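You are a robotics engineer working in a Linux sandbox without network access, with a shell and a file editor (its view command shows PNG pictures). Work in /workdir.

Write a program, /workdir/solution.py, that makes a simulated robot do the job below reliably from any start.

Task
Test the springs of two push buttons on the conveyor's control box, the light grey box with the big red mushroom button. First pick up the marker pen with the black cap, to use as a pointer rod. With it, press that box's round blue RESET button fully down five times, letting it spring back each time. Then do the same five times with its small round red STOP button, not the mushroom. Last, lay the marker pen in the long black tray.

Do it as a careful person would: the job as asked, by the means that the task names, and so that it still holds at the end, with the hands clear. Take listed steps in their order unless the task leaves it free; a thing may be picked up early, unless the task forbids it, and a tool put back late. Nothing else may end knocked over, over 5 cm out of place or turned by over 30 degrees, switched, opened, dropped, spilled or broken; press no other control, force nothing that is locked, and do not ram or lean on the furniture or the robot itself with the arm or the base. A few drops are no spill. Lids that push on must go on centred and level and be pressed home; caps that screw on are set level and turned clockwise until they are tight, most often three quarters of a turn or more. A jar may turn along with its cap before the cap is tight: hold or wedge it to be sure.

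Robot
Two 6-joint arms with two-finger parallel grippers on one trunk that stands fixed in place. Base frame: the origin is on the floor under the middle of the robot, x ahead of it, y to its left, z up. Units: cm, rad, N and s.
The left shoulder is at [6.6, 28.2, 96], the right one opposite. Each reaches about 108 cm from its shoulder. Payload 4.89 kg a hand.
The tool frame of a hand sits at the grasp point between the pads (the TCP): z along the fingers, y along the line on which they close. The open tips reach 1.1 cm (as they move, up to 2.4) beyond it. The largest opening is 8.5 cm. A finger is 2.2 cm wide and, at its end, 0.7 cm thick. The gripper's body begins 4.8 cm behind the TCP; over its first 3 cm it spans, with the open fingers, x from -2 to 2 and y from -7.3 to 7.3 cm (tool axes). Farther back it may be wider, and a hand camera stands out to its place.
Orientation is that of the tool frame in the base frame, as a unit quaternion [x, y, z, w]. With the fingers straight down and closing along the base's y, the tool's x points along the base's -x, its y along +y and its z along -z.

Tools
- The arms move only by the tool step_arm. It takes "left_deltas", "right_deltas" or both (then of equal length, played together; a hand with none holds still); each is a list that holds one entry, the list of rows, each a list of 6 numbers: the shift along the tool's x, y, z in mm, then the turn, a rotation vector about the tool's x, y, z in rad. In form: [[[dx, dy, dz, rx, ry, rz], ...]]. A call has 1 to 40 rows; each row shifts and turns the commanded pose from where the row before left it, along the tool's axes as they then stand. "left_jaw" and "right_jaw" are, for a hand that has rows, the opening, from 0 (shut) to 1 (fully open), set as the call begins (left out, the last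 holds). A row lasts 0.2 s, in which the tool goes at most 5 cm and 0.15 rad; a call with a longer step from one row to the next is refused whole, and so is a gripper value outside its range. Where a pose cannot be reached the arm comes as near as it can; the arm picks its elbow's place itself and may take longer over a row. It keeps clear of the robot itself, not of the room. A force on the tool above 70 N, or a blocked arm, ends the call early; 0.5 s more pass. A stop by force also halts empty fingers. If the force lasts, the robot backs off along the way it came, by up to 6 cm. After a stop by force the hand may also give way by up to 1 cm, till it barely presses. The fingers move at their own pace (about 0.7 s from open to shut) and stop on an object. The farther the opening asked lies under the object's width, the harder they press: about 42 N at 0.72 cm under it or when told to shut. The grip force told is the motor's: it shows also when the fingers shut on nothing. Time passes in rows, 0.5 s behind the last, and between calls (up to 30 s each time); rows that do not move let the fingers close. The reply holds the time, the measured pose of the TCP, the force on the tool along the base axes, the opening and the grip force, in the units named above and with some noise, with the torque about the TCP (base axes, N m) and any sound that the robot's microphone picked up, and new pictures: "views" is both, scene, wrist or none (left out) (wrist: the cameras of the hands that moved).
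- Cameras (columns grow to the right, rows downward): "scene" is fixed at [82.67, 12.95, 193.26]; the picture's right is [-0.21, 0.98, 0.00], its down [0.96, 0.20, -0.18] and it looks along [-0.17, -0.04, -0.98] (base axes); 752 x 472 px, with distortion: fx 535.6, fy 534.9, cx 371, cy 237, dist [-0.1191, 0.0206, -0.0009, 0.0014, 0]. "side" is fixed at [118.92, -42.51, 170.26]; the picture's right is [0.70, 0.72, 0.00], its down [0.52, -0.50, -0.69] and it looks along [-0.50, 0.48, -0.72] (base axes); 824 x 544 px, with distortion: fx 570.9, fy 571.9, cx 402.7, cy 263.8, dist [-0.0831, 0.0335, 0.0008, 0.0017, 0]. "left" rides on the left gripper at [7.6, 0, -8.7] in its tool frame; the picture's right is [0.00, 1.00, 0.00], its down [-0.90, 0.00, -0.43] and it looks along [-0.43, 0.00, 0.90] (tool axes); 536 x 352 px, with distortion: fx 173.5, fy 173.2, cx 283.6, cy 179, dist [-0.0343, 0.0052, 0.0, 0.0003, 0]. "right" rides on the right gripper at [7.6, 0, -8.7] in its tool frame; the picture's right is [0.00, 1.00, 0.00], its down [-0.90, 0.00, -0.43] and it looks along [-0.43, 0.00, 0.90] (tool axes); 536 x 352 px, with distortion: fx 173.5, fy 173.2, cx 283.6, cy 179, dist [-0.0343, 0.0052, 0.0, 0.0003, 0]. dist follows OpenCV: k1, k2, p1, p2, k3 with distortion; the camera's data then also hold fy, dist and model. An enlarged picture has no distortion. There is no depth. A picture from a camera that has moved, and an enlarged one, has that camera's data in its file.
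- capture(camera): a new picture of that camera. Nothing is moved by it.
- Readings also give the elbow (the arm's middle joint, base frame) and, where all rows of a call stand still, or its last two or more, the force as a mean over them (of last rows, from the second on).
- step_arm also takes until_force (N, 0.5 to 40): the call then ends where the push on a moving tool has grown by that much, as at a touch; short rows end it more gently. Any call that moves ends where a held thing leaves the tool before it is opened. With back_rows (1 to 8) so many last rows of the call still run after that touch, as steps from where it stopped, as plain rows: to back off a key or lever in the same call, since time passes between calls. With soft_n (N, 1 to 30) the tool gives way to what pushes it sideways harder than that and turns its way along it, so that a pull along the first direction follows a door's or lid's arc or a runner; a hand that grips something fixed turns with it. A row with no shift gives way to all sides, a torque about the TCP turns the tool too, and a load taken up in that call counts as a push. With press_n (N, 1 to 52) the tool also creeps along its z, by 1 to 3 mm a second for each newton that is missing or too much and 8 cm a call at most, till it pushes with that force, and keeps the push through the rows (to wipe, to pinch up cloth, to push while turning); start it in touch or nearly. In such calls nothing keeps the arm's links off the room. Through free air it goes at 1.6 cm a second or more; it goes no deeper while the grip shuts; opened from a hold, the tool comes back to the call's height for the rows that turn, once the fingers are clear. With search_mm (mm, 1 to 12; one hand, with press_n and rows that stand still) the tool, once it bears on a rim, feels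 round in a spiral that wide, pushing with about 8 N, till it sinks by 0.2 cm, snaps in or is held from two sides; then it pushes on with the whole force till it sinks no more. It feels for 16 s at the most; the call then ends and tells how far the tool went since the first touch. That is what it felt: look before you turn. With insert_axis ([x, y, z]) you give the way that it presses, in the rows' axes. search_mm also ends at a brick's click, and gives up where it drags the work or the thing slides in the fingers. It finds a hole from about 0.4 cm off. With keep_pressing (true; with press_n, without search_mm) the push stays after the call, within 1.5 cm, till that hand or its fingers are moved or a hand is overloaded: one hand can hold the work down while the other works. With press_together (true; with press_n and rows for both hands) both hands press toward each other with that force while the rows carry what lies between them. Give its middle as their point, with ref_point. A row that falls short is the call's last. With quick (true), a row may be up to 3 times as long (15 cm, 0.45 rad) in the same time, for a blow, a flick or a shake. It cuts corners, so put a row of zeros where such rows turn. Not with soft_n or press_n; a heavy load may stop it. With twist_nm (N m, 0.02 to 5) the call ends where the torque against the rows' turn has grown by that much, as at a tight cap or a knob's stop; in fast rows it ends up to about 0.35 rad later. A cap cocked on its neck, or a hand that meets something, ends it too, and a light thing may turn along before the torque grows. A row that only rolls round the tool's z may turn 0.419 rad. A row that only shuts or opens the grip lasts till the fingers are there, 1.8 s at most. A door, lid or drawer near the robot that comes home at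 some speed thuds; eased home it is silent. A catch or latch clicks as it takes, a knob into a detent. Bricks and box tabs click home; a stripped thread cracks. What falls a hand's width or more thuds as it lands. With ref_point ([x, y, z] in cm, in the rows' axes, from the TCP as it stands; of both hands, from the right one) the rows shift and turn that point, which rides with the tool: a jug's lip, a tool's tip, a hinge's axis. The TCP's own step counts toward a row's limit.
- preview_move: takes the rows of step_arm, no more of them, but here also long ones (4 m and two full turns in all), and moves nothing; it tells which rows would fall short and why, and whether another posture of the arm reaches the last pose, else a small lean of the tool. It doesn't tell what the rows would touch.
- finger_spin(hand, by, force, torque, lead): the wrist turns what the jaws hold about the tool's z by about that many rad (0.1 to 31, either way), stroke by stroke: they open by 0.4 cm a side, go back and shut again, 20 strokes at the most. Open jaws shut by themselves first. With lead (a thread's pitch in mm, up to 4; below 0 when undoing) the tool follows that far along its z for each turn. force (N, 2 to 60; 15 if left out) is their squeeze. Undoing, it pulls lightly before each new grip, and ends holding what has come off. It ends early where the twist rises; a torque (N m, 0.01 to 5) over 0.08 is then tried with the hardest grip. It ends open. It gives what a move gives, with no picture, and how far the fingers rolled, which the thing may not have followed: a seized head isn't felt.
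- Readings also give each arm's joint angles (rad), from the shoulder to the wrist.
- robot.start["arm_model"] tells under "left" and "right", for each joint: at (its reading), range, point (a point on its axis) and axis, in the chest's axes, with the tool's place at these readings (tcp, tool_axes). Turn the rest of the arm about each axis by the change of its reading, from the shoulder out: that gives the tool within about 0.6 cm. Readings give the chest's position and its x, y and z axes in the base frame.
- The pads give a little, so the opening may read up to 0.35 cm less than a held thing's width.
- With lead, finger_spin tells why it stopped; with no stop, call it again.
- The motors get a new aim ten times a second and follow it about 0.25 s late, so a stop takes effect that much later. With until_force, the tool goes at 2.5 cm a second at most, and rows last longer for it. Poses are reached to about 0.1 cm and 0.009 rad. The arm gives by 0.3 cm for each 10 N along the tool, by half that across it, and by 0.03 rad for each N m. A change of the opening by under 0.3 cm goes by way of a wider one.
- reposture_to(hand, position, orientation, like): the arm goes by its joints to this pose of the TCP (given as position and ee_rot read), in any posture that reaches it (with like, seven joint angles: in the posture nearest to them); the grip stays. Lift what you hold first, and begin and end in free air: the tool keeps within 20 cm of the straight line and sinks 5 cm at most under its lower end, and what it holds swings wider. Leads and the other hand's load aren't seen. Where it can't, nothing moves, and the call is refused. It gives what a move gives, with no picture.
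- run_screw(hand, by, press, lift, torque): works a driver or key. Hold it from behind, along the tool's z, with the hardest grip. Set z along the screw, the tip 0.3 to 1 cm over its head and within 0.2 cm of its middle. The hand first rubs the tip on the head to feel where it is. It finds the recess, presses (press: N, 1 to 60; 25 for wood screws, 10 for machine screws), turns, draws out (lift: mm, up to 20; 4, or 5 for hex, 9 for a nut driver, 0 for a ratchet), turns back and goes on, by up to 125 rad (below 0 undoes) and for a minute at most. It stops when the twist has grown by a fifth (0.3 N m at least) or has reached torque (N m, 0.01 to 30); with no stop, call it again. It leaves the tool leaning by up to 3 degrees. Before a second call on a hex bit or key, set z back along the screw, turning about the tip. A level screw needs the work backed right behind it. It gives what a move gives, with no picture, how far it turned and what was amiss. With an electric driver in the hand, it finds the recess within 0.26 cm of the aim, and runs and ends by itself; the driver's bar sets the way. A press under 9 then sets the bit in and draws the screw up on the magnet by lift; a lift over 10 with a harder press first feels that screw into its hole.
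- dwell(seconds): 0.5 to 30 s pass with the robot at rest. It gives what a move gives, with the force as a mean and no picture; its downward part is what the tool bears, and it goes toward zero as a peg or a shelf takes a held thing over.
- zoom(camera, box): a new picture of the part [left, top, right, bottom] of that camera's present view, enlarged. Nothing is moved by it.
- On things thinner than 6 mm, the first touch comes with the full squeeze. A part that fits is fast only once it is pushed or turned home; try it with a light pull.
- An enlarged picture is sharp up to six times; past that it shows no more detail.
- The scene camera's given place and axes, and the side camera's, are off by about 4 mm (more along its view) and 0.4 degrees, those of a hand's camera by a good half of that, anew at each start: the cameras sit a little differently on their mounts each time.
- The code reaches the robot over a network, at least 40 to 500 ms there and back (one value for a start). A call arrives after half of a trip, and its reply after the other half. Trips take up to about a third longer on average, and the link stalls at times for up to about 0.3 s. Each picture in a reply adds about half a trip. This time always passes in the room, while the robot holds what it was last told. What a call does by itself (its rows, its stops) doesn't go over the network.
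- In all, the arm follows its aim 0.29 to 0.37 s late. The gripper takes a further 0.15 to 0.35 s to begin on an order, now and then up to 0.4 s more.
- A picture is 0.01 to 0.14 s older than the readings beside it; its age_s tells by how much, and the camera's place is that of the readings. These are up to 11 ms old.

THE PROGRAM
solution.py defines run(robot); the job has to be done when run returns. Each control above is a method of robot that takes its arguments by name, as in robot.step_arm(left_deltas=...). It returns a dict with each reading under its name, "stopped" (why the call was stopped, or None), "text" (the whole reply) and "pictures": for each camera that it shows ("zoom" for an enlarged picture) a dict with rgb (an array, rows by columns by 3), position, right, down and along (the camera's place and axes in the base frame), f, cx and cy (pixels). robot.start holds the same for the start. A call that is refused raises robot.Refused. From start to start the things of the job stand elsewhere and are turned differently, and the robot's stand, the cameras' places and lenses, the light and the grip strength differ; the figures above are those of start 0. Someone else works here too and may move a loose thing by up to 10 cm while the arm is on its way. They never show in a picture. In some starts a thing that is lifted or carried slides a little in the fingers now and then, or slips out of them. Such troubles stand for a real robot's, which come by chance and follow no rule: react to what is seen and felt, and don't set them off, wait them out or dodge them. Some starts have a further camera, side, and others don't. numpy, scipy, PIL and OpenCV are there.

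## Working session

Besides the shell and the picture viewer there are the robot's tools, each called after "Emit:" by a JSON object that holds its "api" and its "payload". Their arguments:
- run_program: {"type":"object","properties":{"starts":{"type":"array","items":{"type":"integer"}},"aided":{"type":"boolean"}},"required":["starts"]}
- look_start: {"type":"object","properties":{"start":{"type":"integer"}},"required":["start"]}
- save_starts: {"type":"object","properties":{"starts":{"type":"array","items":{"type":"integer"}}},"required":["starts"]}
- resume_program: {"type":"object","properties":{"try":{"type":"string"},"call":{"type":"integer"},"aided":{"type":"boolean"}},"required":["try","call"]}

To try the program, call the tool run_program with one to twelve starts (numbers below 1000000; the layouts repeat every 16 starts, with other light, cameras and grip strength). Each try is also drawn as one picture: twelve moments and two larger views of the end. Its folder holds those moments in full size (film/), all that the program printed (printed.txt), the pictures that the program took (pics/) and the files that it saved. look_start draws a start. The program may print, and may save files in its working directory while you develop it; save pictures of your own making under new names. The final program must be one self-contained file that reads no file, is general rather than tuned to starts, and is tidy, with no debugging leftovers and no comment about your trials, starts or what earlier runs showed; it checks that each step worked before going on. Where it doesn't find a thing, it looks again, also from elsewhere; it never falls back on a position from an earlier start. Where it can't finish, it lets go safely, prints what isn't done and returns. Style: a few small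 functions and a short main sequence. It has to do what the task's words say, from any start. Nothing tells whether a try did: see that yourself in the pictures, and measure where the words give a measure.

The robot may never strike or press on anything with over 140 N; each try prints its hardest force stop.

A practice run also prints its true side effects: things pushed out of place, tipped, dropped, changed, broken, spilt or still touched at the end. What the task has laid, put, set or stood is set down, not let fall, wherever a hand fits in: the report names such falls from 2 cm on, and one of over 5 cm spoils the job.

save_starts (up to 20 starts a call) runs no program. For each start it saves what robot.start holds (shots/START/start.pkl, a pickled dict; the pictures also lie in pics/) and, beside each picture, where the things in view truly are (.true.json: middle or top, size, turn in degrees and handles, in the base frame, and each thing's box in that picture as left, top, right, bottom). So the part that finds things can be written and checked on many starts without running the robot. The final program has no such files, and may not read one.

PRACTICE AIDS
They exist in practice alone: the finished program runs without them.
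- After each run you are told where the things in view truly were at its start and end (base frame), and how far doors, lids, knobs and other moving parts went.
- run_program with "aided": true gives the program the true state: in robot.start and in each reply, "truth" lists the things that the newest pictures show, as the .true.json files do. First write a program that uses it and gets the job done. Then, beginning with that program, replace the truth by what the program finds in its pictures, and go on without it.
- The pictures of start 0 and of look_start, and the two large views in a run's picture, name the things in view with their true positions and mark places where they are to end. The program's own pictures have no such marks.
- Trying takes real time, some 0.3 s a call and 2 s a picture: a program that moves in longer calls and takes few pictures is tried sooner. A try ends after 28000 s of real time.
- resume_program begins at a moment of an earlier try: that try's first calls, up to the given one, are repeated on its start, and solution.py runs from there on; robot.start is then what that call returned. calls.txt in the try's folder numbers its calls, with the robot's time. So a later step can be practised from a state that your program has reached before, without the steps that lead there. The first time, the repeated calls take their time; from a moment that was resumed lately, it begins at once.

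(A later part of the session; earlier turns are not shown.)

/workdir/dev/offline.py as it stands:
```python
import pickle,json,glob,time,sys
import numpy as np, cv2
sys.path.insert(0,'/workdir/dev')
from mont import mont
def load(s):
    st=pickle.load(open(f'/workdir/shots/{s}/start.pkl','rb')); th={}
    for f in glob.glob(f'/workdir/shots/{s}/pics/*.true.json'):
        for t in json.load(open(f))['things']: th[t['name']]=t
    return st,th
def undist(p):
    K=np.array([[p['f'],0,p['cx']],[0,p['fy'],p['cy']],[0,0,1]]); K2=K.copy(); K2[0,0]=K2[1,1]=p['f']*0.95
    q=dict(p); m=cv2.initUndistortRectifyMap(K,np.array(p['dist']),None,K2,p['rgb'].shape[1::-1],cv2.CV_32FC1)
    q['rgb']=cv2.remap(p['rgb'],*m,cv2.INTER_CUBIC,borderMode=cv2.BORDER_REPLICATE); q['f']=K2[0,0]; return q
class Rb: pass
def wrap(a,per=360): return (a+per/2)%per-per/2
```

```bash
cd /workdir; cat dev/core.py dev/plan.py
```

```text
import contextlib
import copy
import itertools
from collections import namedtuple
from functools import partial

import cv2
import numpy as np
from scipy import ndimage
from scipy.spatial.transform import Rotation

UP = np.array([0.0, 0.0, 1.0])
DOWNWARD = np.diag([-1.0, 1.0, -1.0])
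CRUISE_HEIGHT = 118.0

# Shapes of the things, in cm. Places along the pen count from its middle toward the cap.
PEN_HALF, PEN_RADIUS, BARREL_RADIUS, END_RADIUS, CAP_EDGE, PLUG_EDGE = 6.75, 0.9, 0.85, 0.72, 1.85, -5.95
TRAY_OUTER, TRAY_INNER, TRAY_RIM, TRAY_FLOOR = np.array([14.5, 6.75]), np.array([14.0, 6.25]), 2.2, 0.4
BUTTON_RADIUS, BUTTON_HEIGHT, BUTTON_TOP, BUTTON_TRAVEL, CONVEYOR_TOP = 1.1, 1.2, 7.4, 0.4, 12.9
# Places at the station count from the table top under the STOP button.
BUTTONS = {"STOP": (0.0, 0.0, BUTTON_TOP), "RESET": (7.2, 0.0, BUTTON_TOP), "START": (0.0, 5.5, BUTTON_TOP)}
MUSHROOM = (9.5, 12.5, 9.8)
FIXTURES = {  # x from, x to, y from, y to, height
    "box": (-5.0, 15.0, -10.0, 17.0, 6.0),
    "stop and start": (-1.1, 1.1, -1.1, 6.6, BUTTON_TOP),
    "reset": (6.1, 8.3, -1.1, 1.1, BUTTON_TOP),
    "direction toggle": (-2.6, 0.7, -6.9, -5.1, 10.4),
    "shuttle toggle": (4.9, 8.2, -6.9, -5.1, 10.4),
    "main switch and mushroom": (-2.0, 12.0, 10.0, 15.0, 10.5),
    "dial": (5.6, 8.8, 3.9, 7.1, 8.8),
    "display": (12.5, 15.5, -7.5, 7.0, 11.5),
    "conveyor": (7.4, 70.0, -54.5, -12.0, CONVEYOR_TOP),
    "rail": (10.0, 70.0, -55.0, -50.0, 18.0),
    "scale": (-5.0, 17.0, 19.5, 37.0, 2.0),
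    "test rig": (-6.0, 7.0, -77.0, -56.0, 6.0),
}
# The hand as balls in its tool frame: x, y, z, radius.
FINGER_BALLS = [(0, s * y, z, r) for s in (-1, 1) for y, z, r in ((1.7, 1.3, 1.1), (2.0, -0.8, 1.2))]
HAND_BALLS = [(0, s * y, z, r) for s in (-1, 1) for y, z, r in ((2.6, -3.5, 1.8), (4.0, -6.5, 2.1))] + [
    (0, 0, -7, 2.8), (0, 0, -12.5, 4), (0, 0, -18, 4.2), (0, 0, -24, 5), (0, 0, -28, 4.5),
    (-4.0, 0, -10, 2.6), (8, 0, -10, 2.2)]
FINGER_TIP, FINGER_HALF_WIDTH, PINCH = 2.35, 1.1, np.array([-0.4, 0.0, 1.6])


def norm(v):
    return np.linalg.norm(v, axis=-1)


def unit(v):
    return v / norm(v)[..., None]


def dot(a, b):
    return np.sum(a * b, axis=-1)


def heading(yaw):
    return np.stack([np.cos(yaw), np.sin(yaw), np.zeros_like(yaw)], -1)


def turn(axis, angle):
    v = np.asarray(axis) * np.asarray(angle)[..., None]
    return Rotation.from_rotvec(v.reshape(-1, 3)).as_matrix().reshape(*v.shape, 3)


def frame(x, z):
    x, z = np.broadcast_arrays(x, z)
    return np.stack([x, np.cross(z, x), z], -1)


def grid(*axes):
    return [a.ravel() for a in np.meshgrid(*axes, indexing="ij")]


class Block(namedtuple("Block", "centre yaw half top")):
    """An upright box standing on the floor."""

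    def local(self, points):
        return ((points - self.centre) @ turn(UP, self.yaw))[..., :2]

    def beyond(self, points):
        """How far places lie outside its footprint."""
        return (np.abs(self.local(points)) - self.half).max(-1)

    def distance(self, points):
        beyond = np.concatenate([np.abs(self.local(points)) - self.half, points[..., 2:] - self.centre[2] - self.top], -1)
        return np.linalg.norm(np.maximum(beyond, 0), axis=-1) + np.minimum(beyond.max(-1), 0)

    def hit(self, origin, rays):
        """Which rays from origin meet it."""
        R = turn(UP, self.yaw)
        faces = np.array([[*-self.half, 0], [*self.half, self.top]]) - (origin - self.centre) @ R
        crossings = faces / (rays @ R + 1e-9)[..., None, :]
        return np.maximum(crossings.min(-2).max(-1), 0) < crossings.max(-2).min(-1)


class Linkage:
    """Closed-form posture of one arm, elbow up."""

    def __init__(self, model, chest):
        points, across = np.array(model["point"]), np.array(model["axis"][1])
        flat = points - np.outer(points @ across, across)
        self.base = points[0] + chest
        self.offset = (points[6] - points[0]) @ across
        self.upper, self.fore = (np.linalg.norm(flat[i] - flat[j]) for i, j in ((3, 1), (4, 3)))
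        self.hinge = abs((points[6] - points[5]) @ model["axis"][5])
        self.tool = abs((points[5] - model["tcp"]) @ model["axis"][6])
        self.roll_limit = model["range"][6][1]

    def wrist(self, p, z):
        w = p - self.tool * z - self.base
        yaw = np.arctan2(w[..., 1], w[..., 0]) - np.arcsin(np.clip(self.offset / np.hypot(w[..., 0], w[..., 1]), -1, 1))
        across = heading(yaw + np.pi / 2)
        return w, across, unit(np.cross(z, across))

    def roll(self, p, R):
        hinge = self.wrist(p, R[..., 2])[2]
        return np.arctan2(dot(R[..., 1], hinge), -dot(R[..., 0], hinge))

    def rolled(self, p, z, roll):
        hinge = self.wrist(p, z)[2]
        return frame(-np.cos(roll)[..., None] * hinge - np.sin(roll)[..., None] * np.cross(z, hinge), z)

    def posture(self, p, R):
        """Ease of the poses (below 0 out of reach, from 1 on comfortable) and points along the links."""
        w, across, hinge = self.wrist(p, R[..., 2])
        outer = w - self.hinge * hinge
        inner = outer - self.offset * across
        span = np.linalg.norm(inner, axis=-1)
        lift = np.arccos(np.clip((span**2 + self.upper**2 - self.fore**2) / (2 * span * self.upper), -1, 1))
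        elbow = self.upper * (np.cos(lift)[..., None] * unit(inner) + np.sin(lift)[..., None] * np.cross(unit(inner), across))
        ease = np.min([(self.upper + self.fore - 0.7 - span) / 4, (span - 22) / 12,
                       (self.roll_limit - 0.05 - np.abs(self.roll(p, R))) / 0.2,
                       (0.92 - np.abs(dot(R[..., 2], across))) / 0.15], axis=0)
        return ease, self.base + np.stack([outer, inner, (2 * inner + elbow) / 3], -2)


class Grip(namedtuple("Grip", "centre axis end")):
    """The pen in the tool frame; axis points to the pressing end, which is the cap (end 1) or the tail (-1)."""

    @classmethod
    def leaning(cls, lean, end=1):
        """The grip that a hand leaning by this angle gets on a lying pen."""
        axis, back = np.array([np.cos(lean), 0, np.sin(lean)]), np.array([np.sin(lean), 0, -np.cos(lean)])
        depth = PEN_RADIUS - 0.15
        along = (min(depth / np.tan(lean + 1e-6), 2 * FINGER_HALF_WIDTH) - depth * np.tan(lean)) / 2
        return cls(np.array([-FINGER_HALF_WIDTH, 0, FINGER_TIP]) + depth * back + along * axis, axis, end)

    def balls(self):
        return [(*(self.centre + s * self.axis), PEN_RADIUS) for s in np.linspace(-6, 6, 9)]

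    def pose(self, centre, axis, back):
        """Tool poses that put the pen at centre along axis, with the hand on its `back` side."""
        R = frame(axis, back) @ frame(self.axis, unit(np.cross([0, 1, 0], self.axis))).T
        return centre - R @ self.centre, R


Pen = namedtuple("Pen", "centre axis")  # axis points to the cap


class Room:
    """The table and what stands on it, placed by the control box."""

    def __init__(self, origin, yaw):
        self.origin, self.yaw, self.tray = origin, yaw, None
        self.table = origin[2]

    def point(self, local):
        return self.origin + np.asarray(local) @ turn(UP, self.yaw).T

    def blocks(self):
        return {name: Block(self.point([(x0 + x1) / 2, (y0 + y1) / 2, 0]), self.yaw, np.array([x1 - x0, y1 - y0]) / 2, top)
                for name, (x0, x1, y0, y1, top) in FIXTURES.items()}

    def surface(self, points):
        """The height of what a pen would lie on at these places."""
        floors = [(self.blocks()[name], self.table + top) for name, top in (("box", 6.0), ("conveyor", 10.0), ("scale", 2.0))]
        floors.append((self.tray, self.tray.centre[2] + TRAY_FLOOR))
        return np.max([np.where(block.beyond(points) < 0, top, self.table) for block, top in floors], axis=0)

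    def gap(self, points, radii, loose=False):
        """Smallest distance of balls from the fixed things, with `loose` from the tray too."""
        blocks = [*self.blocks().values()] + ([self.tray] if loose and self.tray else [])
        return np.min([(b.distance(points) - radii).min(-1) for b in blocks], axis=0)


def placed(balls, p, R):
    balls = np.array(balls, float)
    return p[..., None, :] + balls[:, :3] @ np.swapaxes(R, -1, -2), balls[:, 3]


class Failed(Exception):
    """A step did not work."""


class Arm:
    def __init__(self, robot, name):
        self.robot, self.name, self.reading = robot, name, robot.start
        self.grip = self.planned_grip = None
        self.side = 1 if name == "left" else -1
        self.linkage = Linkage(robot.start["arm_model"][name], np.array(robot.start["chest position"]))

    def read(self, what):
        return np.array(self.reading[f"{self.name}_{what}"], float)

    @property
    def pose(self):
        return self.read("position"), Rotation.from_quat(self.read("ee_rot")).as_matrix()

    @property
    def tip(self):
        p, R = self.pose
        return p + R @ (self.grip.centre + PEN_HALF * self.grip.axis)

    def balls(self):
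        return HAND_BALLS + FINGER_BALLS + (self.grip.balls() if self.grip else [])

    def unhidden(self, view):
        """The part of a view that neither this hand nor its pen covers."""
        return view.without(placed(self.balls(), *self.pose))

    def rating(self, room, p, R):
        """How well the arm takes these poses: below 0 not at all, from 1 on with room to spare."""
        ease, links = self.linkage.posture(p, R)
        hand, radii = placed(HAND_BALLS, p, R)
        gap = np.min([room.gap(hand, radii), room.gap(links, 6.0) - 1, (links[..., 2] - 7 - room.table).min(-1)], axis=0)
        return np.minimum(ease, (gap - 0.5) / 2)

    def follow(self, ps, Rs, jaw=None, **options):
        """Moves the tool through these poses; returns why it was stopped, if it was."""
        p, R = self.pose
        rows = []
        for q, S in zip(ps, Rs):
            rows.append([*(10 * R.T @ (q - p)), *Rotation.from_matrix(R.T @ S).as_rotvec()])
            p, R = q, S
        if jaw is not None:
            options[f"{self.name}_jaw"] = jaw / 8.5
        for part in np.array_split(np.array(rows), -(-len(rows) // 40)):
            self.reading = self.robot.step_arm(**{f"{self.name}_deltas": [part.tolist()]}, **options)
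            if self.grip and self.read("gripper_width") < 1.0:
                self.grip = None
                raise Failed("the pen slipped out of the fingers")
            if self.reading["stopped"]:
                return self.reading["stopped"]

    def shift(self, by, step=4.0, rest=0, **options):
        p, R = self.pose
        n = int(np.linalg.norm(by) / step) + 1
        parts = [*np.arange(1, n + 1) / n] + [1.0] * rest
        return self.follow([p + s * np.asarray(by) for s in parts], [R] * len(parts), **options)

    def sweep(self, p0, R0, p, R):
        """Poses, a row apart, from one pose to another; the last joint never passes its stop."""
        s = np.linspace(0, 1, 300)[:, None]
        roll0, roll = self.linkage.roll(p0, R0), self.linkage.roll(p, R)
        ps = p0 + s * (p - p0)
        Rs = self.linkage.rolled(ps, unit(R0[:, 2] + s * (R[:, 2] - R0[:, 2])), roll0 + s[:, 0] * (roll - roll0))
        turns = Rotation.from_matrix(np.swapaxes(Rs[:-1], 1, 2) @ Rs[1:]).magnitude()
        rows = np.cumsum(np.maximum(np.linalg.norm(ps[1] - ps[0]) / 3.0, turns / 0.11) + 1e-9)
        picks = 1 + np.searchsorted(rows, np.linspace(0, rows[-1], int(rows[-1]) + 2)[1:])
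        return ps[picks], Rs[picks]

    def crossing(self, room, p, R):
        """The ends of the lowest way across to a pose that keeps well clear and within reach."""
        (p0, R0), ways = self.pose, []
        for heights in itertools.product(*[np.unique(np.maximum(room.table + np.arange(6, 38, 3), q[2])) for q in (p0, p)]):
            ends = np.column_stack([[p0[:2], p[:2]], heights])
            ps, Rs = self.sweep(ends[0], R0, ends[1], R)
            points, radii = placed(self.balls(), ps, Rs)
            gap = min(room.gap(points, radii, loose=True).min(), (points[..., 2] - radii).min() - room.table - 3)
            ways.append((min(gap - 3, 0) + min(self.rating(room, ps, Rs).min() - 0.3, 0) - 0.001 * sum(heights), ends))
        return max(ways, key=lambda way: way[0])[1]

    def travel(self, room, p, R, **options):
        """Goes up, across and down to a pose; straight, while the room is not known."""
        p0, R0 = self.pose
        up, over = self.crossing(room, p, R) if room else (p0, p)
        legs = [self.sweep(p0, R0, up, R0), self.sweep(up, R0, over, R), self.sweep(over, R, p, R)]
        stopped = self.follow(*map(np.concatenate, zip(*legs)), **options)
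        if stopped or norm(self.pose[0] - p) > 2:
            raise Failed(f"the {self.name} arm did not get to {p.round()}: {stopped}")

    def cruise(self, room, x=38, y=58):
        """Takes the hand high up on its own side; by default out of the cameras' way."""
        goal = np.array([x, y * self.side, CRUISE_HEIGHT])
        if norm(goal - self.pose[0]) > 2:
            self.travel(room, goal, DOWNWARD)

    def lower(self, depth, force):
        """Goes gently down by this much at most; says whether it touched something."""
        return bool(self.shift(-depth * UP, step=0.15, until_force=force))

    def release(self):
        self.grip = None
        self.shift(0.3 * UP, rest=3, jaw=2.8)
        self.shift(6 * UP, step=2)

    def settle(self, p, R):
        for _ in range(3):
            q, S = self.pose
            if norm(q - p) < 0.15 and Rotation.from_matrix(S.T @ R).magnitude() < 0.02:
                return
            self.follow(*self.sweep(q, S, p, R))


Choice = namedtuple("Choice", "score p R")


def best(score, p, R):
    i = np.argmax(score)
    return Choice(score[i], p[i], R[i])


def press_choice(arm, grip, room, button):
    """The best pose with the pen upright on a button."""
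    side = np.radians(np.arange(-100, 101, 10.0))
    p, R = grip.pose(room.point(BUTTONS[button]) + PEN_HALF * UP, -UP, -heading(room.yaw + side))
    return best(np.minimum(arm.rating(room, p - BUTTON_TRAVEL * UP, R), 1) - 0.05 * np.abs(side), p, R)


def lying_poses(grip, centre, axis, bank):
    """Tool poses for a lying pen, the hand banked about the pen's own axis."""
    back = unit(UP - axis[..., 2:] * axis)
    return grip.pose(centre, axis, np.cos(bank)[..., None] * back + np.sin(bank)[..., None] * np.cross(axis, back))


def tray_choice(arm, grip, room):
    """The best pose for laying the pen in the tray."""
    tray = room.tray
    u, v, yaw, bank = grid(np.arange(-9, 9.1, 1.5), np.arange(-4, 4.1, 1.0), np.radians(np.arange(0, 360, 12.0)),
                           np.radians([0, -12, 12, -24, 24]))
    along = np.abs(heading(yaw)[:, :2])
    spare = np.min(TRAY_INNER - np.abs([u, v]).T - PEN_HALF * along - PEN_RADIUS * along[:, ::-1], axis=1)
    u, v, yaw, bank, spare = (a[spare > 0.5] for a in (u, v, yaw, bank, spare))
    centre = tray.centre + np.stack([u, v, np.full_like(u, TRAY_FLOOR + PEN_RADIUS)], -1) @ turn(UP, tray.yaw).T
    p, R = lying_poses(grip, centre, heading(tray.yaw + yaw), bank)
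    fingers, radii = placed(FINGER_BALLS[::2], p, R)
    spare = np.minimum(spare, (TRAY_INNER - np.abs(tray.local(fingers))).min((1, 2)) - radii[0])
    if tray.centre[2] < room.table + CONVEYOR_TOP / 2:
        spare = np.minimum(spare, room.gap(*placed(FINGER_BALLS + grip.balls(), p, R)))
    score = np.minimum(arm.rating(room, p, R), (spare - 0.3) / 1.7)
    return best(np.minimum(score, 1) + 0.02 * np.minimum(spare, 4) - 0.5 * np.abs(bank) - 0.005 * np.abs(u), p, R)


def table_choice(arm, grip, room):
    """The best pose for laying the pen on the free table in front of the box."""
    x, y, yaw = grid(np.arange(-22, -13, 2.0), np.arange(-40, 21, 4.0), np.radians(np.arange(0, 360, 20.0)))
    p, R = lying_poses(grip, room.point(np.stack([x, y, np.full_like(x, PEN_RADIUS)], -1)), heading(yaw), 0 * yaw)
    spare = room.gap(*placed(FINGER_BALLS + grip.balls(), p, R), loose=True)
    return best(np.minimum(np.minimum(arm.rating(room, p, R), spare / 6), 1) - 0.004 * norm(p - arm.pose[0]), p, R)


def pick_choice(arm, grip, room, pen):
    """The best pose for taking the lying pen with this grip."""
    bank = np.radians([0, -8, 8])
    p, R = lying_poses(grip, pen.centre, grip.end * pen.axis, bank)
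    hand, radii = placed(HAND_BALLS, p, R)
    score = np.minimum(arm.rating(room, p, R), (room.tray.distance(hand) - radii).min(-1))
    return best(np.minimum(score, 1) - 4 * np.abs(bank), p, R)


def plan_pick(arms, room, pen, buttons):
    """Chooses the arm and the grip with which as much as possible of what is left can be done."""
    plans = []
    for arm, lean in itertools.product(arms, np.radians([40, 33, 47, 20, 0])):
        grip = Grip.leaning(lean)
        press = min([press_choice(arm, grip, room, b).score for b in buttons] + [1])
        lay = tray_choice(arm, grip, room).score
        for end in (1, -1):
            pick = pick_choice(arm, grip._replace(end=end), room, pen).score
            score = min(pick, press, lay) + 0.3 * pick + 0.1 * end - 0.4 * abs(lean - np.radians(40))
            plans.append(((pick > 0, press > 0, lay > 0, score), arm, grip._replace(end=end)))
    (possible, *_), arm, grip = max(plans, key=lambda plan: plan[0])
    if not possible:
        raise Failed("the pen lies where no hand can take it")
    return arm, grip
```

```bash
cd /workdir; cat dev/vision.py dev/job.py
```

```text
class View:
    """An undistorted picture in which places of the room can be looked up."""

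    def __init__(self, picture):
        self.position = np.array(picture["position"], float)
        self.axes = np.array([picture[k] for k in ("right", "down", "along")])
        self.f, self.middle = picture["f"], np.array([picture["cx"], picture["cy"]])
        rgb = picture["rgb"].astype(np.float32) + 8
        grey = rgb.mean(-1)
        cool = np.maximum(2 * rgb[..., 2] - rgb[..., 0], 0.7 * grey)  # lifts the bluish belt off the tray
        self.layers = {"grey": grey / np.percentile(grey, 90), "cool": cool / np.percentile(cool, 90)}
        for i, tint in enumerate(("red", "green", "blue")):
            self.layers[tint] = np.clip(np.log(rgb[..., i] / np.delete(rgb, i, -1).max(-1)), 0, 0.5)

    def compare(self, earlier):
        """Adds the layer that shows where something has changed since an earlier view of the same."""
        change = cv2.blur(np.abs(self.layers["grey"] - earlier.layers["grey"]), (5, 5))
        self.layers["change"] = cv2.dilate(change, np.ones((31, 31)))
        return self

    def pixels(self, points):
        q = (points - self.position) @ self.axes.T
        return self.middle + self.f * q[..., :2] / np.maximum(q[..., 2:], 0.1)

    def sample(self, layer, points):
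        """The layer's values at these places; NaN where they are out of sight."""
        return ndimage.map_coordinates(self.layers[layer], np.moveaxis(self.pixels(points), -1, 0)[::-1], order=1, cval=np.nan)

    def without(self, balls=((), ()), blocks=()):
        """This view with all that lies behind the balls and blocks left out."""
        rows, columns = self.layers["grey"].shape
        pixels = np.stack(np.meshgrid(np.arange(1.5, columns, 4), np.arange(1.5, rows, 4)), -1)
        rays = unit(np.dstack([(pixels - self.middle) / self.f, np.ones(pixels.shape[:2])]) @ self.axes)
        hit = np.zeros(rays.shape[:2], bool)
        for centre, radius in zip(*balls):
            offset = centre - self.position
            if norm(offset) > radius + 0.5:
                hit |= rays @ offset > np.sqrt(offset @ offset - (radius + 0.4) ** 2)
        for block in blocks:
            hit |= block.hit(self.position, rays)
        hidden = cv2.resize(hit.astype(np.uint8), (columns, rows)) > 0
        view = copy.copy(self)
        view.layers = {name: np.where(hidden, np.nan, layer) for name, layer in self.layers.items()}
        return view


def seen_mean(values):
    """Mean along the last axis of what is in sight; 0 if nothing is."""
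    return np.nansum(values, -1) / np.maximum(np.isfinite(values).sum(-1), 1)


def contrast(bright, dark, full):
    return np.tanh((bright - dark) / (bright + dark) / full)


def outline(view, layer, points, normals, height, reach):
    """The layer's values just inside and just outside the silhouette of an upright wall."""
    far = dot(normals, points - view.position) > 0
    edge = points + height * far[..., None] * UP
    return view.sample(layer, edge - reach * normals), view.sample(layer, edge + reach * normals)


def box_match(view, x, reach):
    """How well control boxes at x, y, table height, yaw fit the picture (1 at best)."""
    R = turn(UP, x[:, 3])
    normals = heading(np.linspace(0, 2 * np.pi, 16, endpoint=False) + x[:, 3:])
    steps = []
    for tint, name in (("red", "STOP"), ("blue", "RESET"), ("green", "START")):
        foot = x[:, :3] + R @ BUTTONS[name] - BUTTON_HEIGHT * UP
        inside, outside = outline(view, tint, foot[:, None] + BUTTON_RADIUS * normals, normals, BUTTON_HEIGHT, reach)
        steps.append(2 * np.nan_to_num(inside - outside).mean(-1))
    mushroom = np.nan_to_num(view.sample("red", x[:, :3] + R @ MUSHROOM), nan=0.25)
    return (np.mean(steps, 0) + np.min(steps, 0)) / 2 - 2 * np.maximum(0.3 - mushroom, 0)


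def tray_match(view, x, reach):
    """How well trays at x, y, z, yaw fit the picture (1 at best)."""
    rim = np.array([(a, s, 0, s) for a in np.linspace(-0.88, 0.88, 10) for s in (-1, 1)]
                   + [(s, a, s, 0) for a in np.linspace(-0.75, 0.75, 6) for s in (-1, 1)])
    axes = np.swapaxes(turn(UP, x[:, 3]), 1, 2)[:, :2]
    points, normals = x[:, None, :3] + rim[:, :2] * TRAY_OUTER @ axes, rim[:, 2:] @ axes

    def grey(inward, height):
        return view.sample("grey", points - inward * normals + height * UP)

    inside, outside = outline(view, "cool", points, normals, TRAY_RIM, reach)
    floor = grey(2.2, TRAY_FLOOR)
    fit = 0.6 * contrast(outside, inside, 0.2) - 3 * np.maximum(inside - 0.6, 0)
    if reach < 0.8:
        wall = np.minimum(grey(0.65, 1.4), grey(0, 1.4))
        fit += 0.4 * np.nan_to_num(contrast(np.minimum(grey(0.2, TRAY_RIM), floor), wall, 0.1))
    uneven = np.clip(np.abs(np.log(floor[:, 2:] / floor[:, :-2])) - 0.08, 0, 0.5)
    return (np.nansum(fit, -1) / (0.6 * np.isfinite(fit).sum(-1) + 0.4 * len(rim))
            - 2 * seen_mean(np.clip(floor - 0.6, 0, 0.25)) - seen_mean(uneven))


def pen_match(view, centre, axis, reach, bare=(-PEN_HALF, PEN_HALF)):
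    """How well pens with their caps along axis fit the picture (1 at best); `bare` is the part free of fingers."""
    side = unit(np.cross(axis, centre - view.position))
    axes = np.stack([axis, side, np.cross(axis, side)], 1)

    def grey(along, across, radius=0.0):
        s, t = np.broadcast_arrays(np.array(along, float)[:, None], np.array(across, float))
        places = np.stack([s, t, np.sqrt(np.maximum(radius**2 - t**2, 0))], -1).reshape(-1, 3)
        return view.sample("grey", centre[:, None] + places @ axes).reshape(len(centre), *s.shape)

    def edge(at, toward, radius, full):
        pair = grey([at + toward * reach, at - toward * reach], np.linspace(-0.6, 0.6, 5) * radius, radius)
        return seen_mean(contrast(pair[:, 0], pair[:, 1], full))

    def flanks(along, radius):
        pairs = grey(along, [-radius - reach, -radius + reach, radius + reach, radius - reach])
        return seen_mean(np.swapaxes(contrast(pairs[..., ::2], pairs[..., 1::2], 0.3), 1, 2))

    barrel, cap = (s[(s > bare[0]) & (s < bare[1])] for s in (np.linspace(PLUG_EDGE + 0.7, CAP_EDGE - 0.7, 8),
                                                              np.linspace(CAP_EDGE + 0.7, PEN_HALF - 1, 7)))
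    white, black = (np.sort(grey(s, [-0.4, 0, 0.4], PEN_RADIUS)) for s in (barrel, cap))
    stains = seen_mean(np.clip(0.7 - white[..., 1], 0, 0.3)) + seen_mean(np.clip(black[..., 1] - 0.45, 0, 0.3))
    stains += seen_mean(np.clip(np.abs(np.diff(black[..., 1])) - 0.05, 0, 0.2))
    sides = flanks(cap, PEN_RADIUS).sum(-1) + np.abs(flanks(barrel, BARREL_RADIUS)).sum(-1)
    bands = edge(CAP_EDGE, -1, PEN_RADIUS, 0.6) + (bare[0] < PLUG_EDGE) * edge(PLUG_EDGE, 1, BARREL_RADIUS, 0.6)
    ends = sum(edge(end * PEN_HALF, end, END_RADIUS, 0.3) for end in (-1, 1) if end * PEN_HALF in bare)
    return (2 * bands + sides + ends) / 10 - 3 * stains


def gloss(view, centre, axis):
    """How plainly the pens' caps show lengthwise highlights (0 to 1), which tell them from the black tray."""
    side = unit(np.cross(axis, centre - view.position))
    places = np.stack(grid(np.linspace(CAP_EDGE + 1, PEN_HALF - 1, 5), np.linspace(-0.7, 0.7, 8)), -1)
    grey = view.sample("grey", centre[:, None] + places @ np.stack([axis, side], 1)).reshape(-1, 5, 8)
    return np.tanh(seen_mean(np.abs(np.median(np.diff(np.log(grey)), axis=1))) / 0.06)


def refine(match, x, spread, reach):
    """The best match near x: (score, x)."""
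    random, mixing = np.random.default_rng(0), np.diag(spread)
    for _ in range(12):
        trials = np.vstack([x, x + random.normal(size=(400, len(x))) @ mixing])
        elite = trials[np.argsort(-match(trials, reach))[:30]]
        x = elite[:8].mean(0)
        mixing = np.linalg.cholesky(1.3 * np.cov(elite.T) + 0.15 * mixing.T @ mixing + 1e-12 * np.eye(len(x))).T
    return match(x[None], reach)[0], x


def search(match, trials, spread, reaches):
    """Lets the best trials climb, judging edges over ever shorter reaches: (score, x) of the winner."""
    def scores(x, reach):
        return np.concatenate([match(part, reach) for part in np.array_split(x, len(x) // 3000 + 1)])

    if not len(trials):
        return -np.inf, None
    random, spread = np.random.default_rng(0), np.array(spread)
    x = trials[np.argsort(-scores(trials, reaches[0]))[:300]]
    for shrink, reach in zip(np.geomspace(1, 0.3, 6), np.geomspace(*reaches, 6)):
        steps = np.pad(random.normal(size=(len(x), 30, len(spread))), ((0, 0), (1, 0), (0, 0)))
        family = x[:, None] + steps * spread * shrink
        score = scores(np.concatenate(family), reach).reshape(len(x), -1)
        x = family[np.arange(len(x)), score.argmax(1)][np.argsort(-score.max(1))[:int(0.6 * len(x)) + 1]]
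    return refine(match, x[0], 0.5 * spread, reaches[1])


def with_yaws(places, degrees):
    return np.column_stack([np.repeat(places, len(degrees), 0), np.tile(np.radians(degrees), len(places))])


def see_box(view, near=None):
    """The room as placed by the control box: (score, Room)."""
    if near:
        places = near.origin + np.stack(grid(*[np.arange(-3, 3.1, 0.5)] * 3), -1)
    else:
        places = np.stack(grid(np.arange(40, 120, 0.6), np.arange(-60, 60, 0.6), np.arange(68, 93, 4.0)), -1)
    places = places[view.sample("red", places + BUTTON_TOP * UP) > 0.25]
    score, x = search(partial(box_match, view), with_yaws(places, np.arange(-45, 46, 9)), [0.3, 0.3, 1, 0.05], (0.7, 0.2 if near else 0.35))
    return score, x is not None and Room(x[:3], x[3])


def see_tray(view, room, near=None):
    """The tray, on the table or on top of the conveyor: (score, Block). It takes clear signs to put it elsewhere than `near`."""
    def match(seen, x, reach):
        moved = norm(x[:, :3] - near.centre) + 12 * np.abs(x[:, 3] - near.yaw) if near else 0
        return tray_match(seen, x, reach) - 0.12 * np.tanh((moved / 2.5) ** 2)

    found, conveyor = [], room.blocks()["conveyor"]
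    yaws = np.degrees(near.yaw) + np.arange(-30, 31, 7.5) if near else np.arange(0, 180, 7.5)
    for level, seen in ((0, view.without(blocks=room.blocks().values())), (CONVEYOR_TOP, view)):
        places = room.point(np.stack(grid(np.arange(-34, 44, 1.5), np.arange(-62, 26, 1.5), [level]), -1))
        keep = conveyor.beyond(places) < 2 if level else conveyor.beyond(places) > -6
        if near:
            keep &= norm(places - near.centre) < 12
        places = places[keep & ~(seen.sample("cool", places) > 0.8)]
        found.append(search(partial(match, seen), with_yaws(places, yaws), [0.6, 0.6, 0, 0.05], (1, 0.3)))
    score, x = max(found, key=lambda f: f[0])
    return score, x is not None and Block(x[:3], x[3], TRAY_OUTER, TRAY_RIM)


def see_pen(view, room, near=None):
    """The pen where it lies: (score, Pen). A close view of a pen `near` a known place also gives its height and slope."""
    def axis(x):
        return heading(x[..., 3]) * np.cos(x[..., 4:]) + UP * np.sin(x[..., 4:])

    def match(seen, x, reach):
        centre = x[:, :3]
        fit = pen_match(seen, centre, axis(x), reach) - 0.3 * (1 - gloss(seen, centre, axis(x)))
        black_on_black = 0.22 * (room.tray.beyond(centre) < -1)
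        aloft = np.abs(centre[:, 2] - room.surface(centre) - PEN_RADIUS)
        return fit + black_on_black - 0.06 * np.tanh(aloft) - 0.3 * np.abs(x[:, 4])

    places = room.point(np.stack(grid(np.arange(-38, 40, 0.6), np.arange(-70, 45, 0.6), [0]), -1))
    places[:, 2] = room.surface(places) + PEN_RADIUS
    away = norm((places - near.centre)[:, :2]) if near else 0
    raised = places[:, 2] > room.table + 2
    # The labels and rails on the fixtures look much like pens: there, only what is new counts.
    arrived = away < 3 if near else (view.sample("change", places) > 0.25) | (room.tray.beyond(places) < -1)
    low = view.without(blocks=[b._replace(half=b.half + 0.7) for b in room.blocks().values()])
    spread = [0.3, 0.3, 0.6, 0.05, 0.06] if near else [0.3, 0.3, 0, 0.05, 0]
    found = []
    for keep, seen in ((~raised & (away < 13), low), (raised & arrived, view)):
        trials = with_yaws(places[keep & (seen.sample("grey", places) > 0.5)], np.arange(0, 360, 7.5))
        trials = np.pad(trials[seen.sample("grey", trials[:, :3] + 4 * heading(trials[:, 3])) < 0.5], ((0, 0), (0, 1)))
        found.append(search(partial(match, seen), trials, spread, (0.5, 0.15 if near else 0.3)))
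    score, x = max(found, key=lambda f: f[0])
    return score, x is not None and Pen(x[:3], axis(x))


def see_grip(view, pose, planned):
    """How the pen sits in the fingers: (score, Grip). It takes clear signs to turn it from the planned grip."""
    (p, R), across = pose, np.array([0.0, 1.0, 0.0])
    back = np.cross(across, planned.axis)

    def pens(x):
        axis = turn(across, x[:, 2]) @ planned.axis
        return planned.centre + x[:, 1:2] * back + x[:, :1] * axis, axis

    def match(x, reach):
        centre, axis = pens(x)
        centre, axis = centre + x[:, 3:4] * across, unit(axis + x[:, 4:] * across)
        bare = sorted([planned.end * 2.3, planned.end * PEN_HALF])
        fit = pen_match(view, p + centre @ R.T, planned.end * axis @ R.T, reach, bare)
        return fit - 0.01 * np.sum((x / [2.0, 0.2, 0.4, 0.3, 0.02]) ** 2, axis=1) - 0.08 * np.tanh((x[:, 2] / 0.1) ** 2)

    trials = np.stack(grid(np.arange(-4, 4, 0.2), [0], np.arange(-0.4, 0.41, 0.1), [-0.2, 0, 0.2], [0]), -1)
    score, x = search(match, trials, [0.15, 0.1, 0.04, 0.1, 0.01], (0.3, 0.1))
    centre, axis = pens(x[None])
    return score, Grip(centre[0], axis[0], planned.end)


def around(centre, radius):
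    return centre + radius * heading(np.linspace(0, 2 * np.pi, 12, endpoint=False))


class Cell:
    """The robot's arms and cameras, and what they have shown of the room."""

    def __init__(self, robot):
        self.robot, self.room, self.offsets, self.first_views = robot, None, {}, {}
        self.arms = [Arm(robot, "left"), Arm(robot, "right")]

    def look(self, camera, points=None):
        """An enlarged view of these places, or of all that the camera sees."""
        first = self.robot.start["pictures"][camera]
        size = np.array(first["rgb"].shape[1::-1])
        box = [0, 0, *size]
        if points is not None:
            for arm in self.arms:
                if arm.name == camera:
                    (p, R), (p0, R0) = arm.pose, Arm(self.robot, camera).pose
                    points = p0 + (points - p) @ R @ R0.T
            pixels = View(first).pixels(points)
            box = [*np.clip(pixels.min(0) - 10, 0, size - 60), *np.clip(pixels.max(0) + 10, 60, size)]
        view = View(self.robot.zoom(camera=camera, box=[int(b) for b in box])["pictures"]["zoom"])
        view.position += self.offsets.get(camera, 0)
        return view

    def views(self, points=None):
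        """Views from the fixed cameras and then from each hand, with the arms out of the way."""
        for arm in self.arms:
            arm.cruise(self.room)
        for camera in ("scene", "side"):
            if camera in self.robot.start["pictures"]:
                yield camera, self.look(camera, points)
        for arm, x in itertools.product(self.arms, (58, 72)):
            arm.cruise(self.room, x, 18)
            view = arm.unhidden(self.look(arm.name))
            arm.cruise(self.room)
            yield (arm.name, x), view

    def find(self, name, see, enough):
        """Looks from one place after another until the thing shows clearly."""
        bench = self.room.point([(x, y, 0) for x in (-38, 36) for y in (-60, 32)])
        for place, view in self.views(bench):
            score, thing = see(view.compare(self.first_views.setdefault(place, view)), self.room)
            if score > enough:
                return thing
        raise Failed(f"the {name} was not found")

    def measure_box(self, rough):
        """Two close views of the box, with the hand rolled either way so that its camera's errors cancel."""
        arm, middle, fits = self.arms[0], rough.point([3.5, 2.5, BUTTON_TOP]), []
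        for roll in (-np.pi / 2, np.pi / 2):
            R = turn([0, -1, 0], 0.35) @ DOWNWARD @ turn(UP, roll)
            arm.travel(rough, middle - 20 * R[:, 2], R)
            score, room = see_box(self.look(arm.name, around(middle, 12)), near=rough)
            if score > 0.5:
                fits.append([*room.origin, room.yaw])
        arm.cruise(rough)
        return fits

    def find_box(self):
        """Finds the control box from afar, measures it from close by and trues the far camera on it."""
        for camera, view in self.views():
            score, rough = see_box(view)
            fits = self.measure_box(rough) if score > 0.4 else []
            if fits:
                x = np.mean(fits, axis=0)
                if camera in ("scene", "side"):
                    self.offsets[camera] = (x - refine(partial(box_match, view), x, [0.7, 0.7, 0, 0], 0.35)[1])[:3]
                return Room(x[:3], x[3])
        raise Failed("the control box was not found")

    def feel_grip(self, arm):
        """Measures how the pen sits in the fingers."""
        p, R = arm.pose
        ends = arm.grip.centre + np.outer([-1, 10], arm.grip.axis)
        view = self.look(arm.name, p + np.vstack([ends + (0, y, 0) for y in (-3, 3)]) @ R.T)
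        score, grip = see_grip(view, arm.pose, arm.planned_grip)
        if score < 0.12 or abs((grip.centre - PINCH) @ grip.axis) > 2.5:
            raise Failed("the pen does not sit well in the fingers")
        arm.grip = grip


def lies_in(pen, tray):
    ends = pen.centre + np.outer([-PEN_HALF, PEN_HALF], pen.axis)
    return np.all(np.abs(tray.local(ends)) < TRAY_INNER) and abs(pen.centre[2] - tray.centre[2]) < 4


def approach_pen(cell, pen, buttons):
    """Brings an open hand above the pen, following it if it is moved; returns the arm, its grip and the pen."""
    for _ in range(4):
        arm, grip = plan_pick(cell.arms, cell.room, pen, buttons)
        for other in cell.arms:
            if other is not arm:
                other.cruise(cell.room)
        pick = pick_choice(arm, grip, cell.room, pen)
        arm.travel(cell.room, pick.p + 7 * UP, pick.R, jaw=4.0)
        score, seen = see_pen(cell.look(arm.name, around(pen.centre, 14)), cell.room, near=pen)
        if score < 0.43:
            break
        if norm(seen.centre - pen.centre) < 1.5 and seen.axis @ pen.axis > 0.98:
            return arm, grip, seen
        pen = seen
    raise Failed("the pen was not where it had been seen")


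def pick_pen(cell, pen, buttons):
    """Takes the pen by its middle; returns the arm that holds it."""
    arm, grip, pen = approach_pen(cell, pen, buttons)
    pick = pick_choice(arm, grip, cell.room, pen)
    arm.settle(pick.p + 3 * UP, pick.R)
    if arm.lower(5.0, force=4):
        arm.shift(0.18 * UP)
    else:
        arm.settle(pick.p, pick.R)
    if arm.pose[0][2] > pick.p[2] + 0.8:
        raise Failed("the fingers met something above the pen")
    arm.shift(0 * UP, rest=3, jaw=0.0)
    if not 1.2 < arm.read("gripper_width") < 2.4:
        arm.release()
        raise Failed("the fingers did not close on the pen")
    arm.grip = arm.planned_grip = grip
    try:
        cell.feel_grip(arm)
    except Failed:
        arm.release()
        raise
    arm.shift(3 * UP, step=2)
    return arm


def aim(cell, arm, button, hover):
    """Brings the pen upright and its tip this far above the middle of the button."""
    goal = cell.room.point(BUTTONS[button]) + hover * UP
    for tolerance in (0.35, 0.5, 0.65, 0.8):
        target = press_choice(arm, arm.grip, cell.room, button)
        if target.score < 0:
            raise Failed(f"{button} cannot be pressed with this grip")
        if norm(arm.tip - goal) > 3.5:
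            arm.travel(cell.room, target.p + hover * UP, target.R)
        arm.settle(target.p + hover * UP, target.R)
        cell.feel_grip(arm)
        if norm(arm.tip - goal) < tolerance * hover:
            return
    raise Failed(f"the pen could not be aimed at {button}")


def push(arm, top):
    """Pushes the pen down until it bears firmly; says whether the button with this top went home."""
    clicked = False
    for _ in range(3):
        arm.shift(0 * UP, rest=6, press_n=9, insert_axis=arm.grip.axis.tolist())
        clicked |= "click" in str(arm.reading.get("heard"))
        if arm.read("force")[2] > 5:
            return clicked or abs(arm.tip[2] - top + BUTTON_TRAVEL) < 0.35
    return False


def press_buttons(cell, arm, presses):
    """Does the presses in their order, striking each off the list once the button has gone home."""
    while presses:
        button = presses[0]
        aim(cell, arm, button, hover=3.0)
        while presses and presses[0] == button:
            aim(cell, arm, button, hover=1.0)
            p, R = arm.pose
            home = push(arm, cell.room.point(BUTTONS[button])[2])
            if home:
                presses.pop(0)
            arm.settle(p, R)
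            if not home or arm.read("force")[2] > 2.5:
                raise Failed(f"{button} did not go down and come back")
        arm.shift(2 * UP)


def set_down(arm, choice):
    """Lowers the pen from just above this pose until it rests, and lets go."""
    arm.settle(choice.p + 3 * UP, choice.R)
    if not arm.lower(4.5, force=3) or arm.pose[0][2] > choice.p[2] + 1.2:
        raise Failed("the pen did not come to rest where it should")
    arm.release()


def lay_in_tray(cell, arm):
    """Lays the pen in the tray, following the tray if it is moved."""
    room = cell.room
    for _ in range(4):
        choice = tray_choice(arm, arm.grip, room)
        if choice.score < 0:
            raise Failed("the tray cannot be reached with this grip")
        arm.travel(room, choice.p + 7 * UP, choice.R)
        view = arm.unhidden(cell.look(arm.name, around(room.tray.centre, 24)))
        score, tray = see_tray(view, room, near=room.tray)
        if score < 0.25 or norm(tray.centre - room.tray.centre) + 12 * abs(tray.yaw - room.tray.yaw) < 2:
            return set_down(arm, choice)
        room.tray = tray
    raise Failed("the tray did not stay in its place")


def free_hands(cell):
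    """Puts a pen that is still held on the table and takes the hands away."""
    for arm in cell.arms:
        if arm.grip:
            arm.shift(3 * UP)
            choice = table_choice(arm, arm.grip, cell.room)
            arm.travel(cell.room, choice.p + 3 * UP, choice.R)
            arm.lower(5.0, force=3)
            arm.release()
        arm.cruise(cell.room)


def run(robot):
    cell, presses, laid = Cell(robot), ["RESET"] * 5 + ["STOP"] * 5, False
    for _ in range(10):
        try:
            free_hands(cell)
            cell.room = cell.room or cell.find_box()
            cell.room.tray = cell.find("tray", see_tray, 0.35)
            pen = cell.find("pen", see_pen, 0.45)
            if laid and lies_in(pen, cell.room.tray):
                return print("Done.")
            laid = False
            arm = pick_pen(cell, pen, set(presses))
            press_buttons(cell, arm, presses)
            lay_in_tray(cell, arm)
            laid = True
        except (Failed, robot.Refused) as trouble:
            print(f"Trying again: {trouble}")
    with contextlib.suppress(Failed, robot.Refused):
        free_hands(cell)
    print(f"Not done: presses left {presses}; the pen was not seen to lie in the tray.")
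```

```bash
cd /workdir; cat dev/t10.py; echo ------; cat dev/t11.py; echo -----; cat dev/mk_trays.py; echo ----; cat dev/rec.py; echo ----; cat dev/replay.py; ls runs
```

```text
exec(open('/workdir/dev/replay.py').read())
T=pickle.load(open('/workdir/dev/trays.pkl','rb')); var=sys.argv[1]
if os.path.exists('/workdir/dev/var.py') if (os:=__import__('os')) else 0: exec(open('/workdir/dev/var.py').read())
def blk(room,x0,x1,y0,y1,top): return Block(room.point([(x0+x1)/2,(y0+y1)/2,0]),room.yaw,np.array([x1-x0,y1-y0])/2,top)
out=[]
for r,d in T:
    v=mkview(d); room=mkroom(d['args'][0]); t=true_tray(d['truth']['black parts tray']); top=t.centre[2]>85
    strips=[blk(room,6.8,9,-55,-11.5,12.9),blk(room,6.8,70,-15.5,-11.5,12.0),blk(room,6.8,70,-55,-50.5,12.9)] if 'm' in var else []
    up=v.without(blocks=strips); low=v.without(blocks=room.blocks().values())
    x0=np.array([*t.centre[:2],room.table+12.9*top,t.yaw])
    st=search(partial(tray_match,up if top else low),x0[None]+np.random.default_rng(0).normal(size=(40,4))*[.7,.7,0,.02],[.6,.6,0,.05],(1,.3))
    places=room.point(np.stack(grid(np.arange(-34,44,1.5),np.arange(-62,26,1.5),[12.9]),-1))
    places=places[(room.blocks()['conveyor'].beyond(places)<2)&~(up.sample('cool',places)>.8)]
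    def m(x,reach): return tray_match(up,x,reach)-top*((norm(x[:,:2]-t.centre[:2])<3)&(np.abs(np.sin(x[:,3]-t.yaw))<.2))
    sf=search(m,with_yaws(places,np.arange(0,180,7.5)),[.6,.6,0,.05],(1,.3))
    out.append((st[0]-sf[0],f"{r} {d['cam']} top={top} true {st[0]:.2f} false {sf[0]:.2f} {(sf[1][:2]-room.origin[:2]).round()} {np.degrees(sf[1][3]):.0f}"))
for _,l in sorted(out)[:14]: print(l)
print(var,'max false',max(float(l.split()[6]) for _,l in out),'min true',min(float(l.split()[4]) for _,l in out))
------
exec(open('/workdir/dev/replay.py').read())
T=pickle.load(open('/workdir/dev/trays.pkl','rb'))[int(sys.argv[1])::2]
for r,d in T:
    v=mkview(d); room=mkroom(d['args'][0]); t=true_tray(d['truth']['black parts tray']); top=t.centre[2]>85
    low=v.without(blocks=room.blocks().values()); lm=low if top else v.without(blocks=[*room.blocks().values(),t._replace(half=t.half+1)])
    x0=np.array([*t.centre[:2],room.table+12.9*top,t.yaw])
    st=search(partial(tray_match,v if top else low),x0[None]+np.random.default_rng(0).normal(size=(40,4))*[.7,.7,0,.02],[.6,.6,0,.05],(1,.3))
    places=room.point(np.stack(grid(np.arange(-34,44,1.5),np.arange(-62,26,1.5),[0]),-1))
    places=places[(room.blocks()['conveyor'].beyond(places)>-6)&~(lm.sample('cool',places)>.8)]
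    sf=search(partial(tray_match,lm),with_yaws(places,np.arange(0,180,7.5)),[.6,.6,0,.05],(1,.3))
    print(f"{r} {d['cam']} top={top} true {st[0]:.2f} lowfalse {sf[0]:.2f} {(sf[1][:2]-room.origin[:2]).round()} {np.degrees(sf[1][3]):.0f}")
-----
exec(open('/workdir/dev/replay.py').read())
import os
T=[]
for p in sorted(glob.glob('/workdir/runs/01[2-9]_start*')):
    r=os.path.basename(p); S=rec(r); sc=[d for d in S if d['fn']=='see_tray' and d['cam']=='scene']
    sd=[dict(d,args=d['args'][:1]) for d in S if d['cam']=='side' and d['fn']=='see_pen'][:1]
    for d in sc[-1:]+sd+(sc[1:2] if r=='016_start31' else []): T.append((r,d))
for s in (3,19,35,51,67,9,25,41,57,73,15,31,47,63,79):
    st,th=load(s)
    if 'belt stop button' not in th or 'black parts tray' not in th: continue
    for cam in ('scene','side'):
        if cam in st['pictures']:
            T.append((f'shot{s}',dict(n=0,cam=cam,pic=undist(st['pictures'][cam]),truth=th,args=[dict(origin=np.array(th['belt stop button']['centre'])-[0,0,6.8],yaw=0.,tray=None)])))
pickle.dump(T,open('/workdir/dev/trays.pkl','wb')); print(len(T))
----


# ---- development recorder
import pickle as _pk, time as _tm, traceback as _tb
_INJECT=[]
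_LOG=open('log.txt','w'); _S=[]; _T={}
def _log(*a): print(*a,file=_LOG,flush=True)
def _r(v,n=2): return np.round(np.array(v,float),n).tolist()
class _Robot:
    def __init__(s,r): s.r=r; s.start=r.start; s.Refused=r.Refused; s.n=0; s._t(r.start)
    def _t(s,x):
        for t in x.get('truth') or []: _T[t['name']]=t
        s.clock=x.get('clock',getattr(s,'clock',0))
    def inject(s,k):
        h='left' if 'left_deltas' in k else 'right'; rows=k[h+'_deltas'][0]
        if k.get(h+'_jaw')==0: s.held=True; s.long=0; s.pressed=0
        if 'press_n' in k: s.pressed+=1; return
        if not s.held or s.done or len(k)>1: return
        stage,f=s.plan
        if stage=='carry' and len(rows)>10 or stage=='press' and s.pressed>=1+int(f*9) or stage=='tray' and s.pressed>=10 and len(rows)>8:
            s.done=True; n=max(1,int(len(rows)*(0.6+0.4*f if stage=='carry' else f if stage=='tray' else 1)))
            s.r.step_arm(**{h+'_deltas':[rows[:n]]})
            s.r.step_arm(**{h+'_deltas':[[[0]*6]*3],h+'_jaw':0.4})
            x=s.r.step_arm(**{h+'_deltas':[[[0]*6]*4],h+'_jaw':0.0}); s._t(x)
            _log('>>> INJECTED',stage,round(f,2),x[h+'_position'],x[h+'_gripper_width']); return x
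    def step_arm(s,**k):
        if _INJECT:
            if not hasattr(s,'plan'):
                g=np.random.default_rng(int(s.start['pictures']['scene']['rgb'].sum())); s.plan=(g.choice(_INJECT),g.random()); s.held=s.done=False; s.pressed=0
            x=s.inject(k)
            if x: return x
        s.n+=1; x=s.r.step_arm(**k); s._t(x); h='left' if 'left_deltas' in k else 'right'
        o={a:b for a,b in k.items() if 'deltas' not in a and a!='insert_axis'}
        if o or x['stopped'] or x.get('heard'):
            t=_T.get('marker pen',{})
            _log(f"  #{s.n} t={x['clock']} {h} {len(k[h+'_deltas'][0])} {o} p={x[h+'_position']} F={x[h+'_force']} w={x[h+'_gripper_width']} {x.get('heard') or ''} {(x['stopped'] or '')[:60]}",t.get('centre',''),[(_T.get(n) or {}).get('now') for n in ('reset button','belt stop button')] if 'press_n' in o else '')
        return x
    def zoom(s,**k):
        s.n+=1; x=s.r.zoom(**k); s._t(x); s.last=dict(n=s.n,cam=k['camera'],pic=x['pictures']['zoom'],truth=dict(_T)); return x
def _true_pen():
    t=_T.get('marker pen')
    if not t: return None
    lo,hi=t['foot_top_z']; return t
def _wrap(name):
    f=globals()[name]
    def g(view,*a,**k):
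        t0=_tm.time(); score,th=f(view,*a,**k); txt=''
        if th and _T:
            if name=='see_box': txt=f"err {_r(th.origin-np.array(_T['belt stop button']['centre'])+[0,0,6.8])} yaw {np.degrees(th.yaw):.1f}"
            if name=='see_tray': t=_T['black parts tray']; txt=f"err {_r(th.centre-t['top']+[0,0,.4])} {(np.degrees(th.yaw)-t['yaw']+90)%180-90:.1f}"
            if name=='see_pen': t=_T['marker pen']; txt=f"err {_r(th.centre-t['centre'])} {(np.degrees(np.arctan2(th.axis[1],th.axis[0]))-t['yaw']+180)%360-180:.1f} pitch {np.degrees(th.axis[2]):.1f} true {t['centre']} {t['yaw']} {t.get('tilt')}"
            if name=='see_grip':
                t=_T['marker pen']; p,R=a[0]; d=th.centre-R.T@(t['centre']-p)
                txt=f"err along {d@th.axis:.2f} back {d@np.cross([0,1,0],th.axis):.2f} y {d[1]:.2f} tilt est {np.degrees(np.arcsin(abs((R@th.axis)[2]))):.1f} true {t.get('tilt')} yaw {t['yaw']}"
        if th:
            if name=='see_box': txt+=f" at {_r(th.origin)}"
            if name=='see_tray': txt+=f" at {_r(th.centre,1)} {np.degrees(th.yaw):.0f}"
            if name=='see_pen': txt+=f" at {_r(th.centre,1)} {_r(th.axis)}"
            if name=='see_grip': txt+=f" | slide {(th.centre-PINCH)@th.axis:.2f} lean {np.degrees(np.arctan2(th.axis[2],th.axis[0])):.1f} end {th.end}"
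        _log(f"#{_RB.last['n']} {name} {_RB.last['cam']} {score:.2f} {txt} ({_tm.time()-t0:.1f}s)")
        _S.append(dict(_RB.last,fn=name,pos=view.position,args=[tuple(x) if isinstance(x,tuple) else dict(origin=x.origin,yaw=x.yaw,tray=x.tray and tuple(x.tray)) for x in (*a,*k.values())]))
        return score,th
    globals()[name]=g
for _n in ('see_box','see_tray','see_pen','see_grip'): _wrap(_n)
_run=run
def print(*a,**k):
    import builtins
    builtins.print(*a,**k)
    if 'file' not in k: builtins.print('>>>',*a,file=_LOG,flush=True)
def run(robot):
    global _RB
    _RB=_Robot(robot)
    try: _run(_RB)
    finally: _pk.dump(_S,open('S.pkl','wb'))
----
exec(open('/workdir/dev/offline.py').read())
for f in ('core','plan','vision','job'): exec(open(f'/workdir/dev/{f}.py').read())
def rec(run): return pickle.load(open(f'/workdir/runs/{run}/S.pkl','rb'))
def mkview(d):
    v=View(d['pic']); v.position=np.array(d.get('pos',v.position)); return v
def mkroom(a):
    r=Room(np.array(a['origin']),a['yaw']); r.tray=a['tray'] and Block(*a['tray']); return r
def draw_tray(im,v,b,col):
    P=b.centre+np.array([[1,1,0],[1,-1,0],[-1,-1,0],[-1,1,0]])*[*TRAY_OUTER,0]@turn(UP,b.yaw).T+TRAY_RIM*UP
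    cv2.polylines(im,[v.pixels(P).round().astype(np.int32)],True,col,1,cv2.LINE_AA)
def true_tray(t): return Block(np.array(t['top'])-[0,0,.4],np.radians(t['yaw']),TRAY_OUTER,TRAY_RIM)
def bgr(d): return d['pic']['rgb'][...,::-1].copy()
002_start0
003_start0
004_start1
004_start2
004_start3
004_start4
005_start1
005_start2
005_start4
009_start11
009_start25
009_start3
009_start4
009_start67
009_start9
010_start0
011_start0
012_start0
012_start1
012_start2
012_start3
012_start4
012_start5
013_start10
013_start11
013_start12
013_start13
013_start14
013_start15
013_start6
013_start7
013_start8
013_start9
014_start12
014_start15
014_start3
015_start16
015_start17
015_start18
015_start19
015_start20
015_start21
015_start22
015_start23
015_start24
015_start25
015_start26
015_start27
016_start28
016_start29
016_start30
016_start31
016_start32
016_start33
016_start34
016_start35
```

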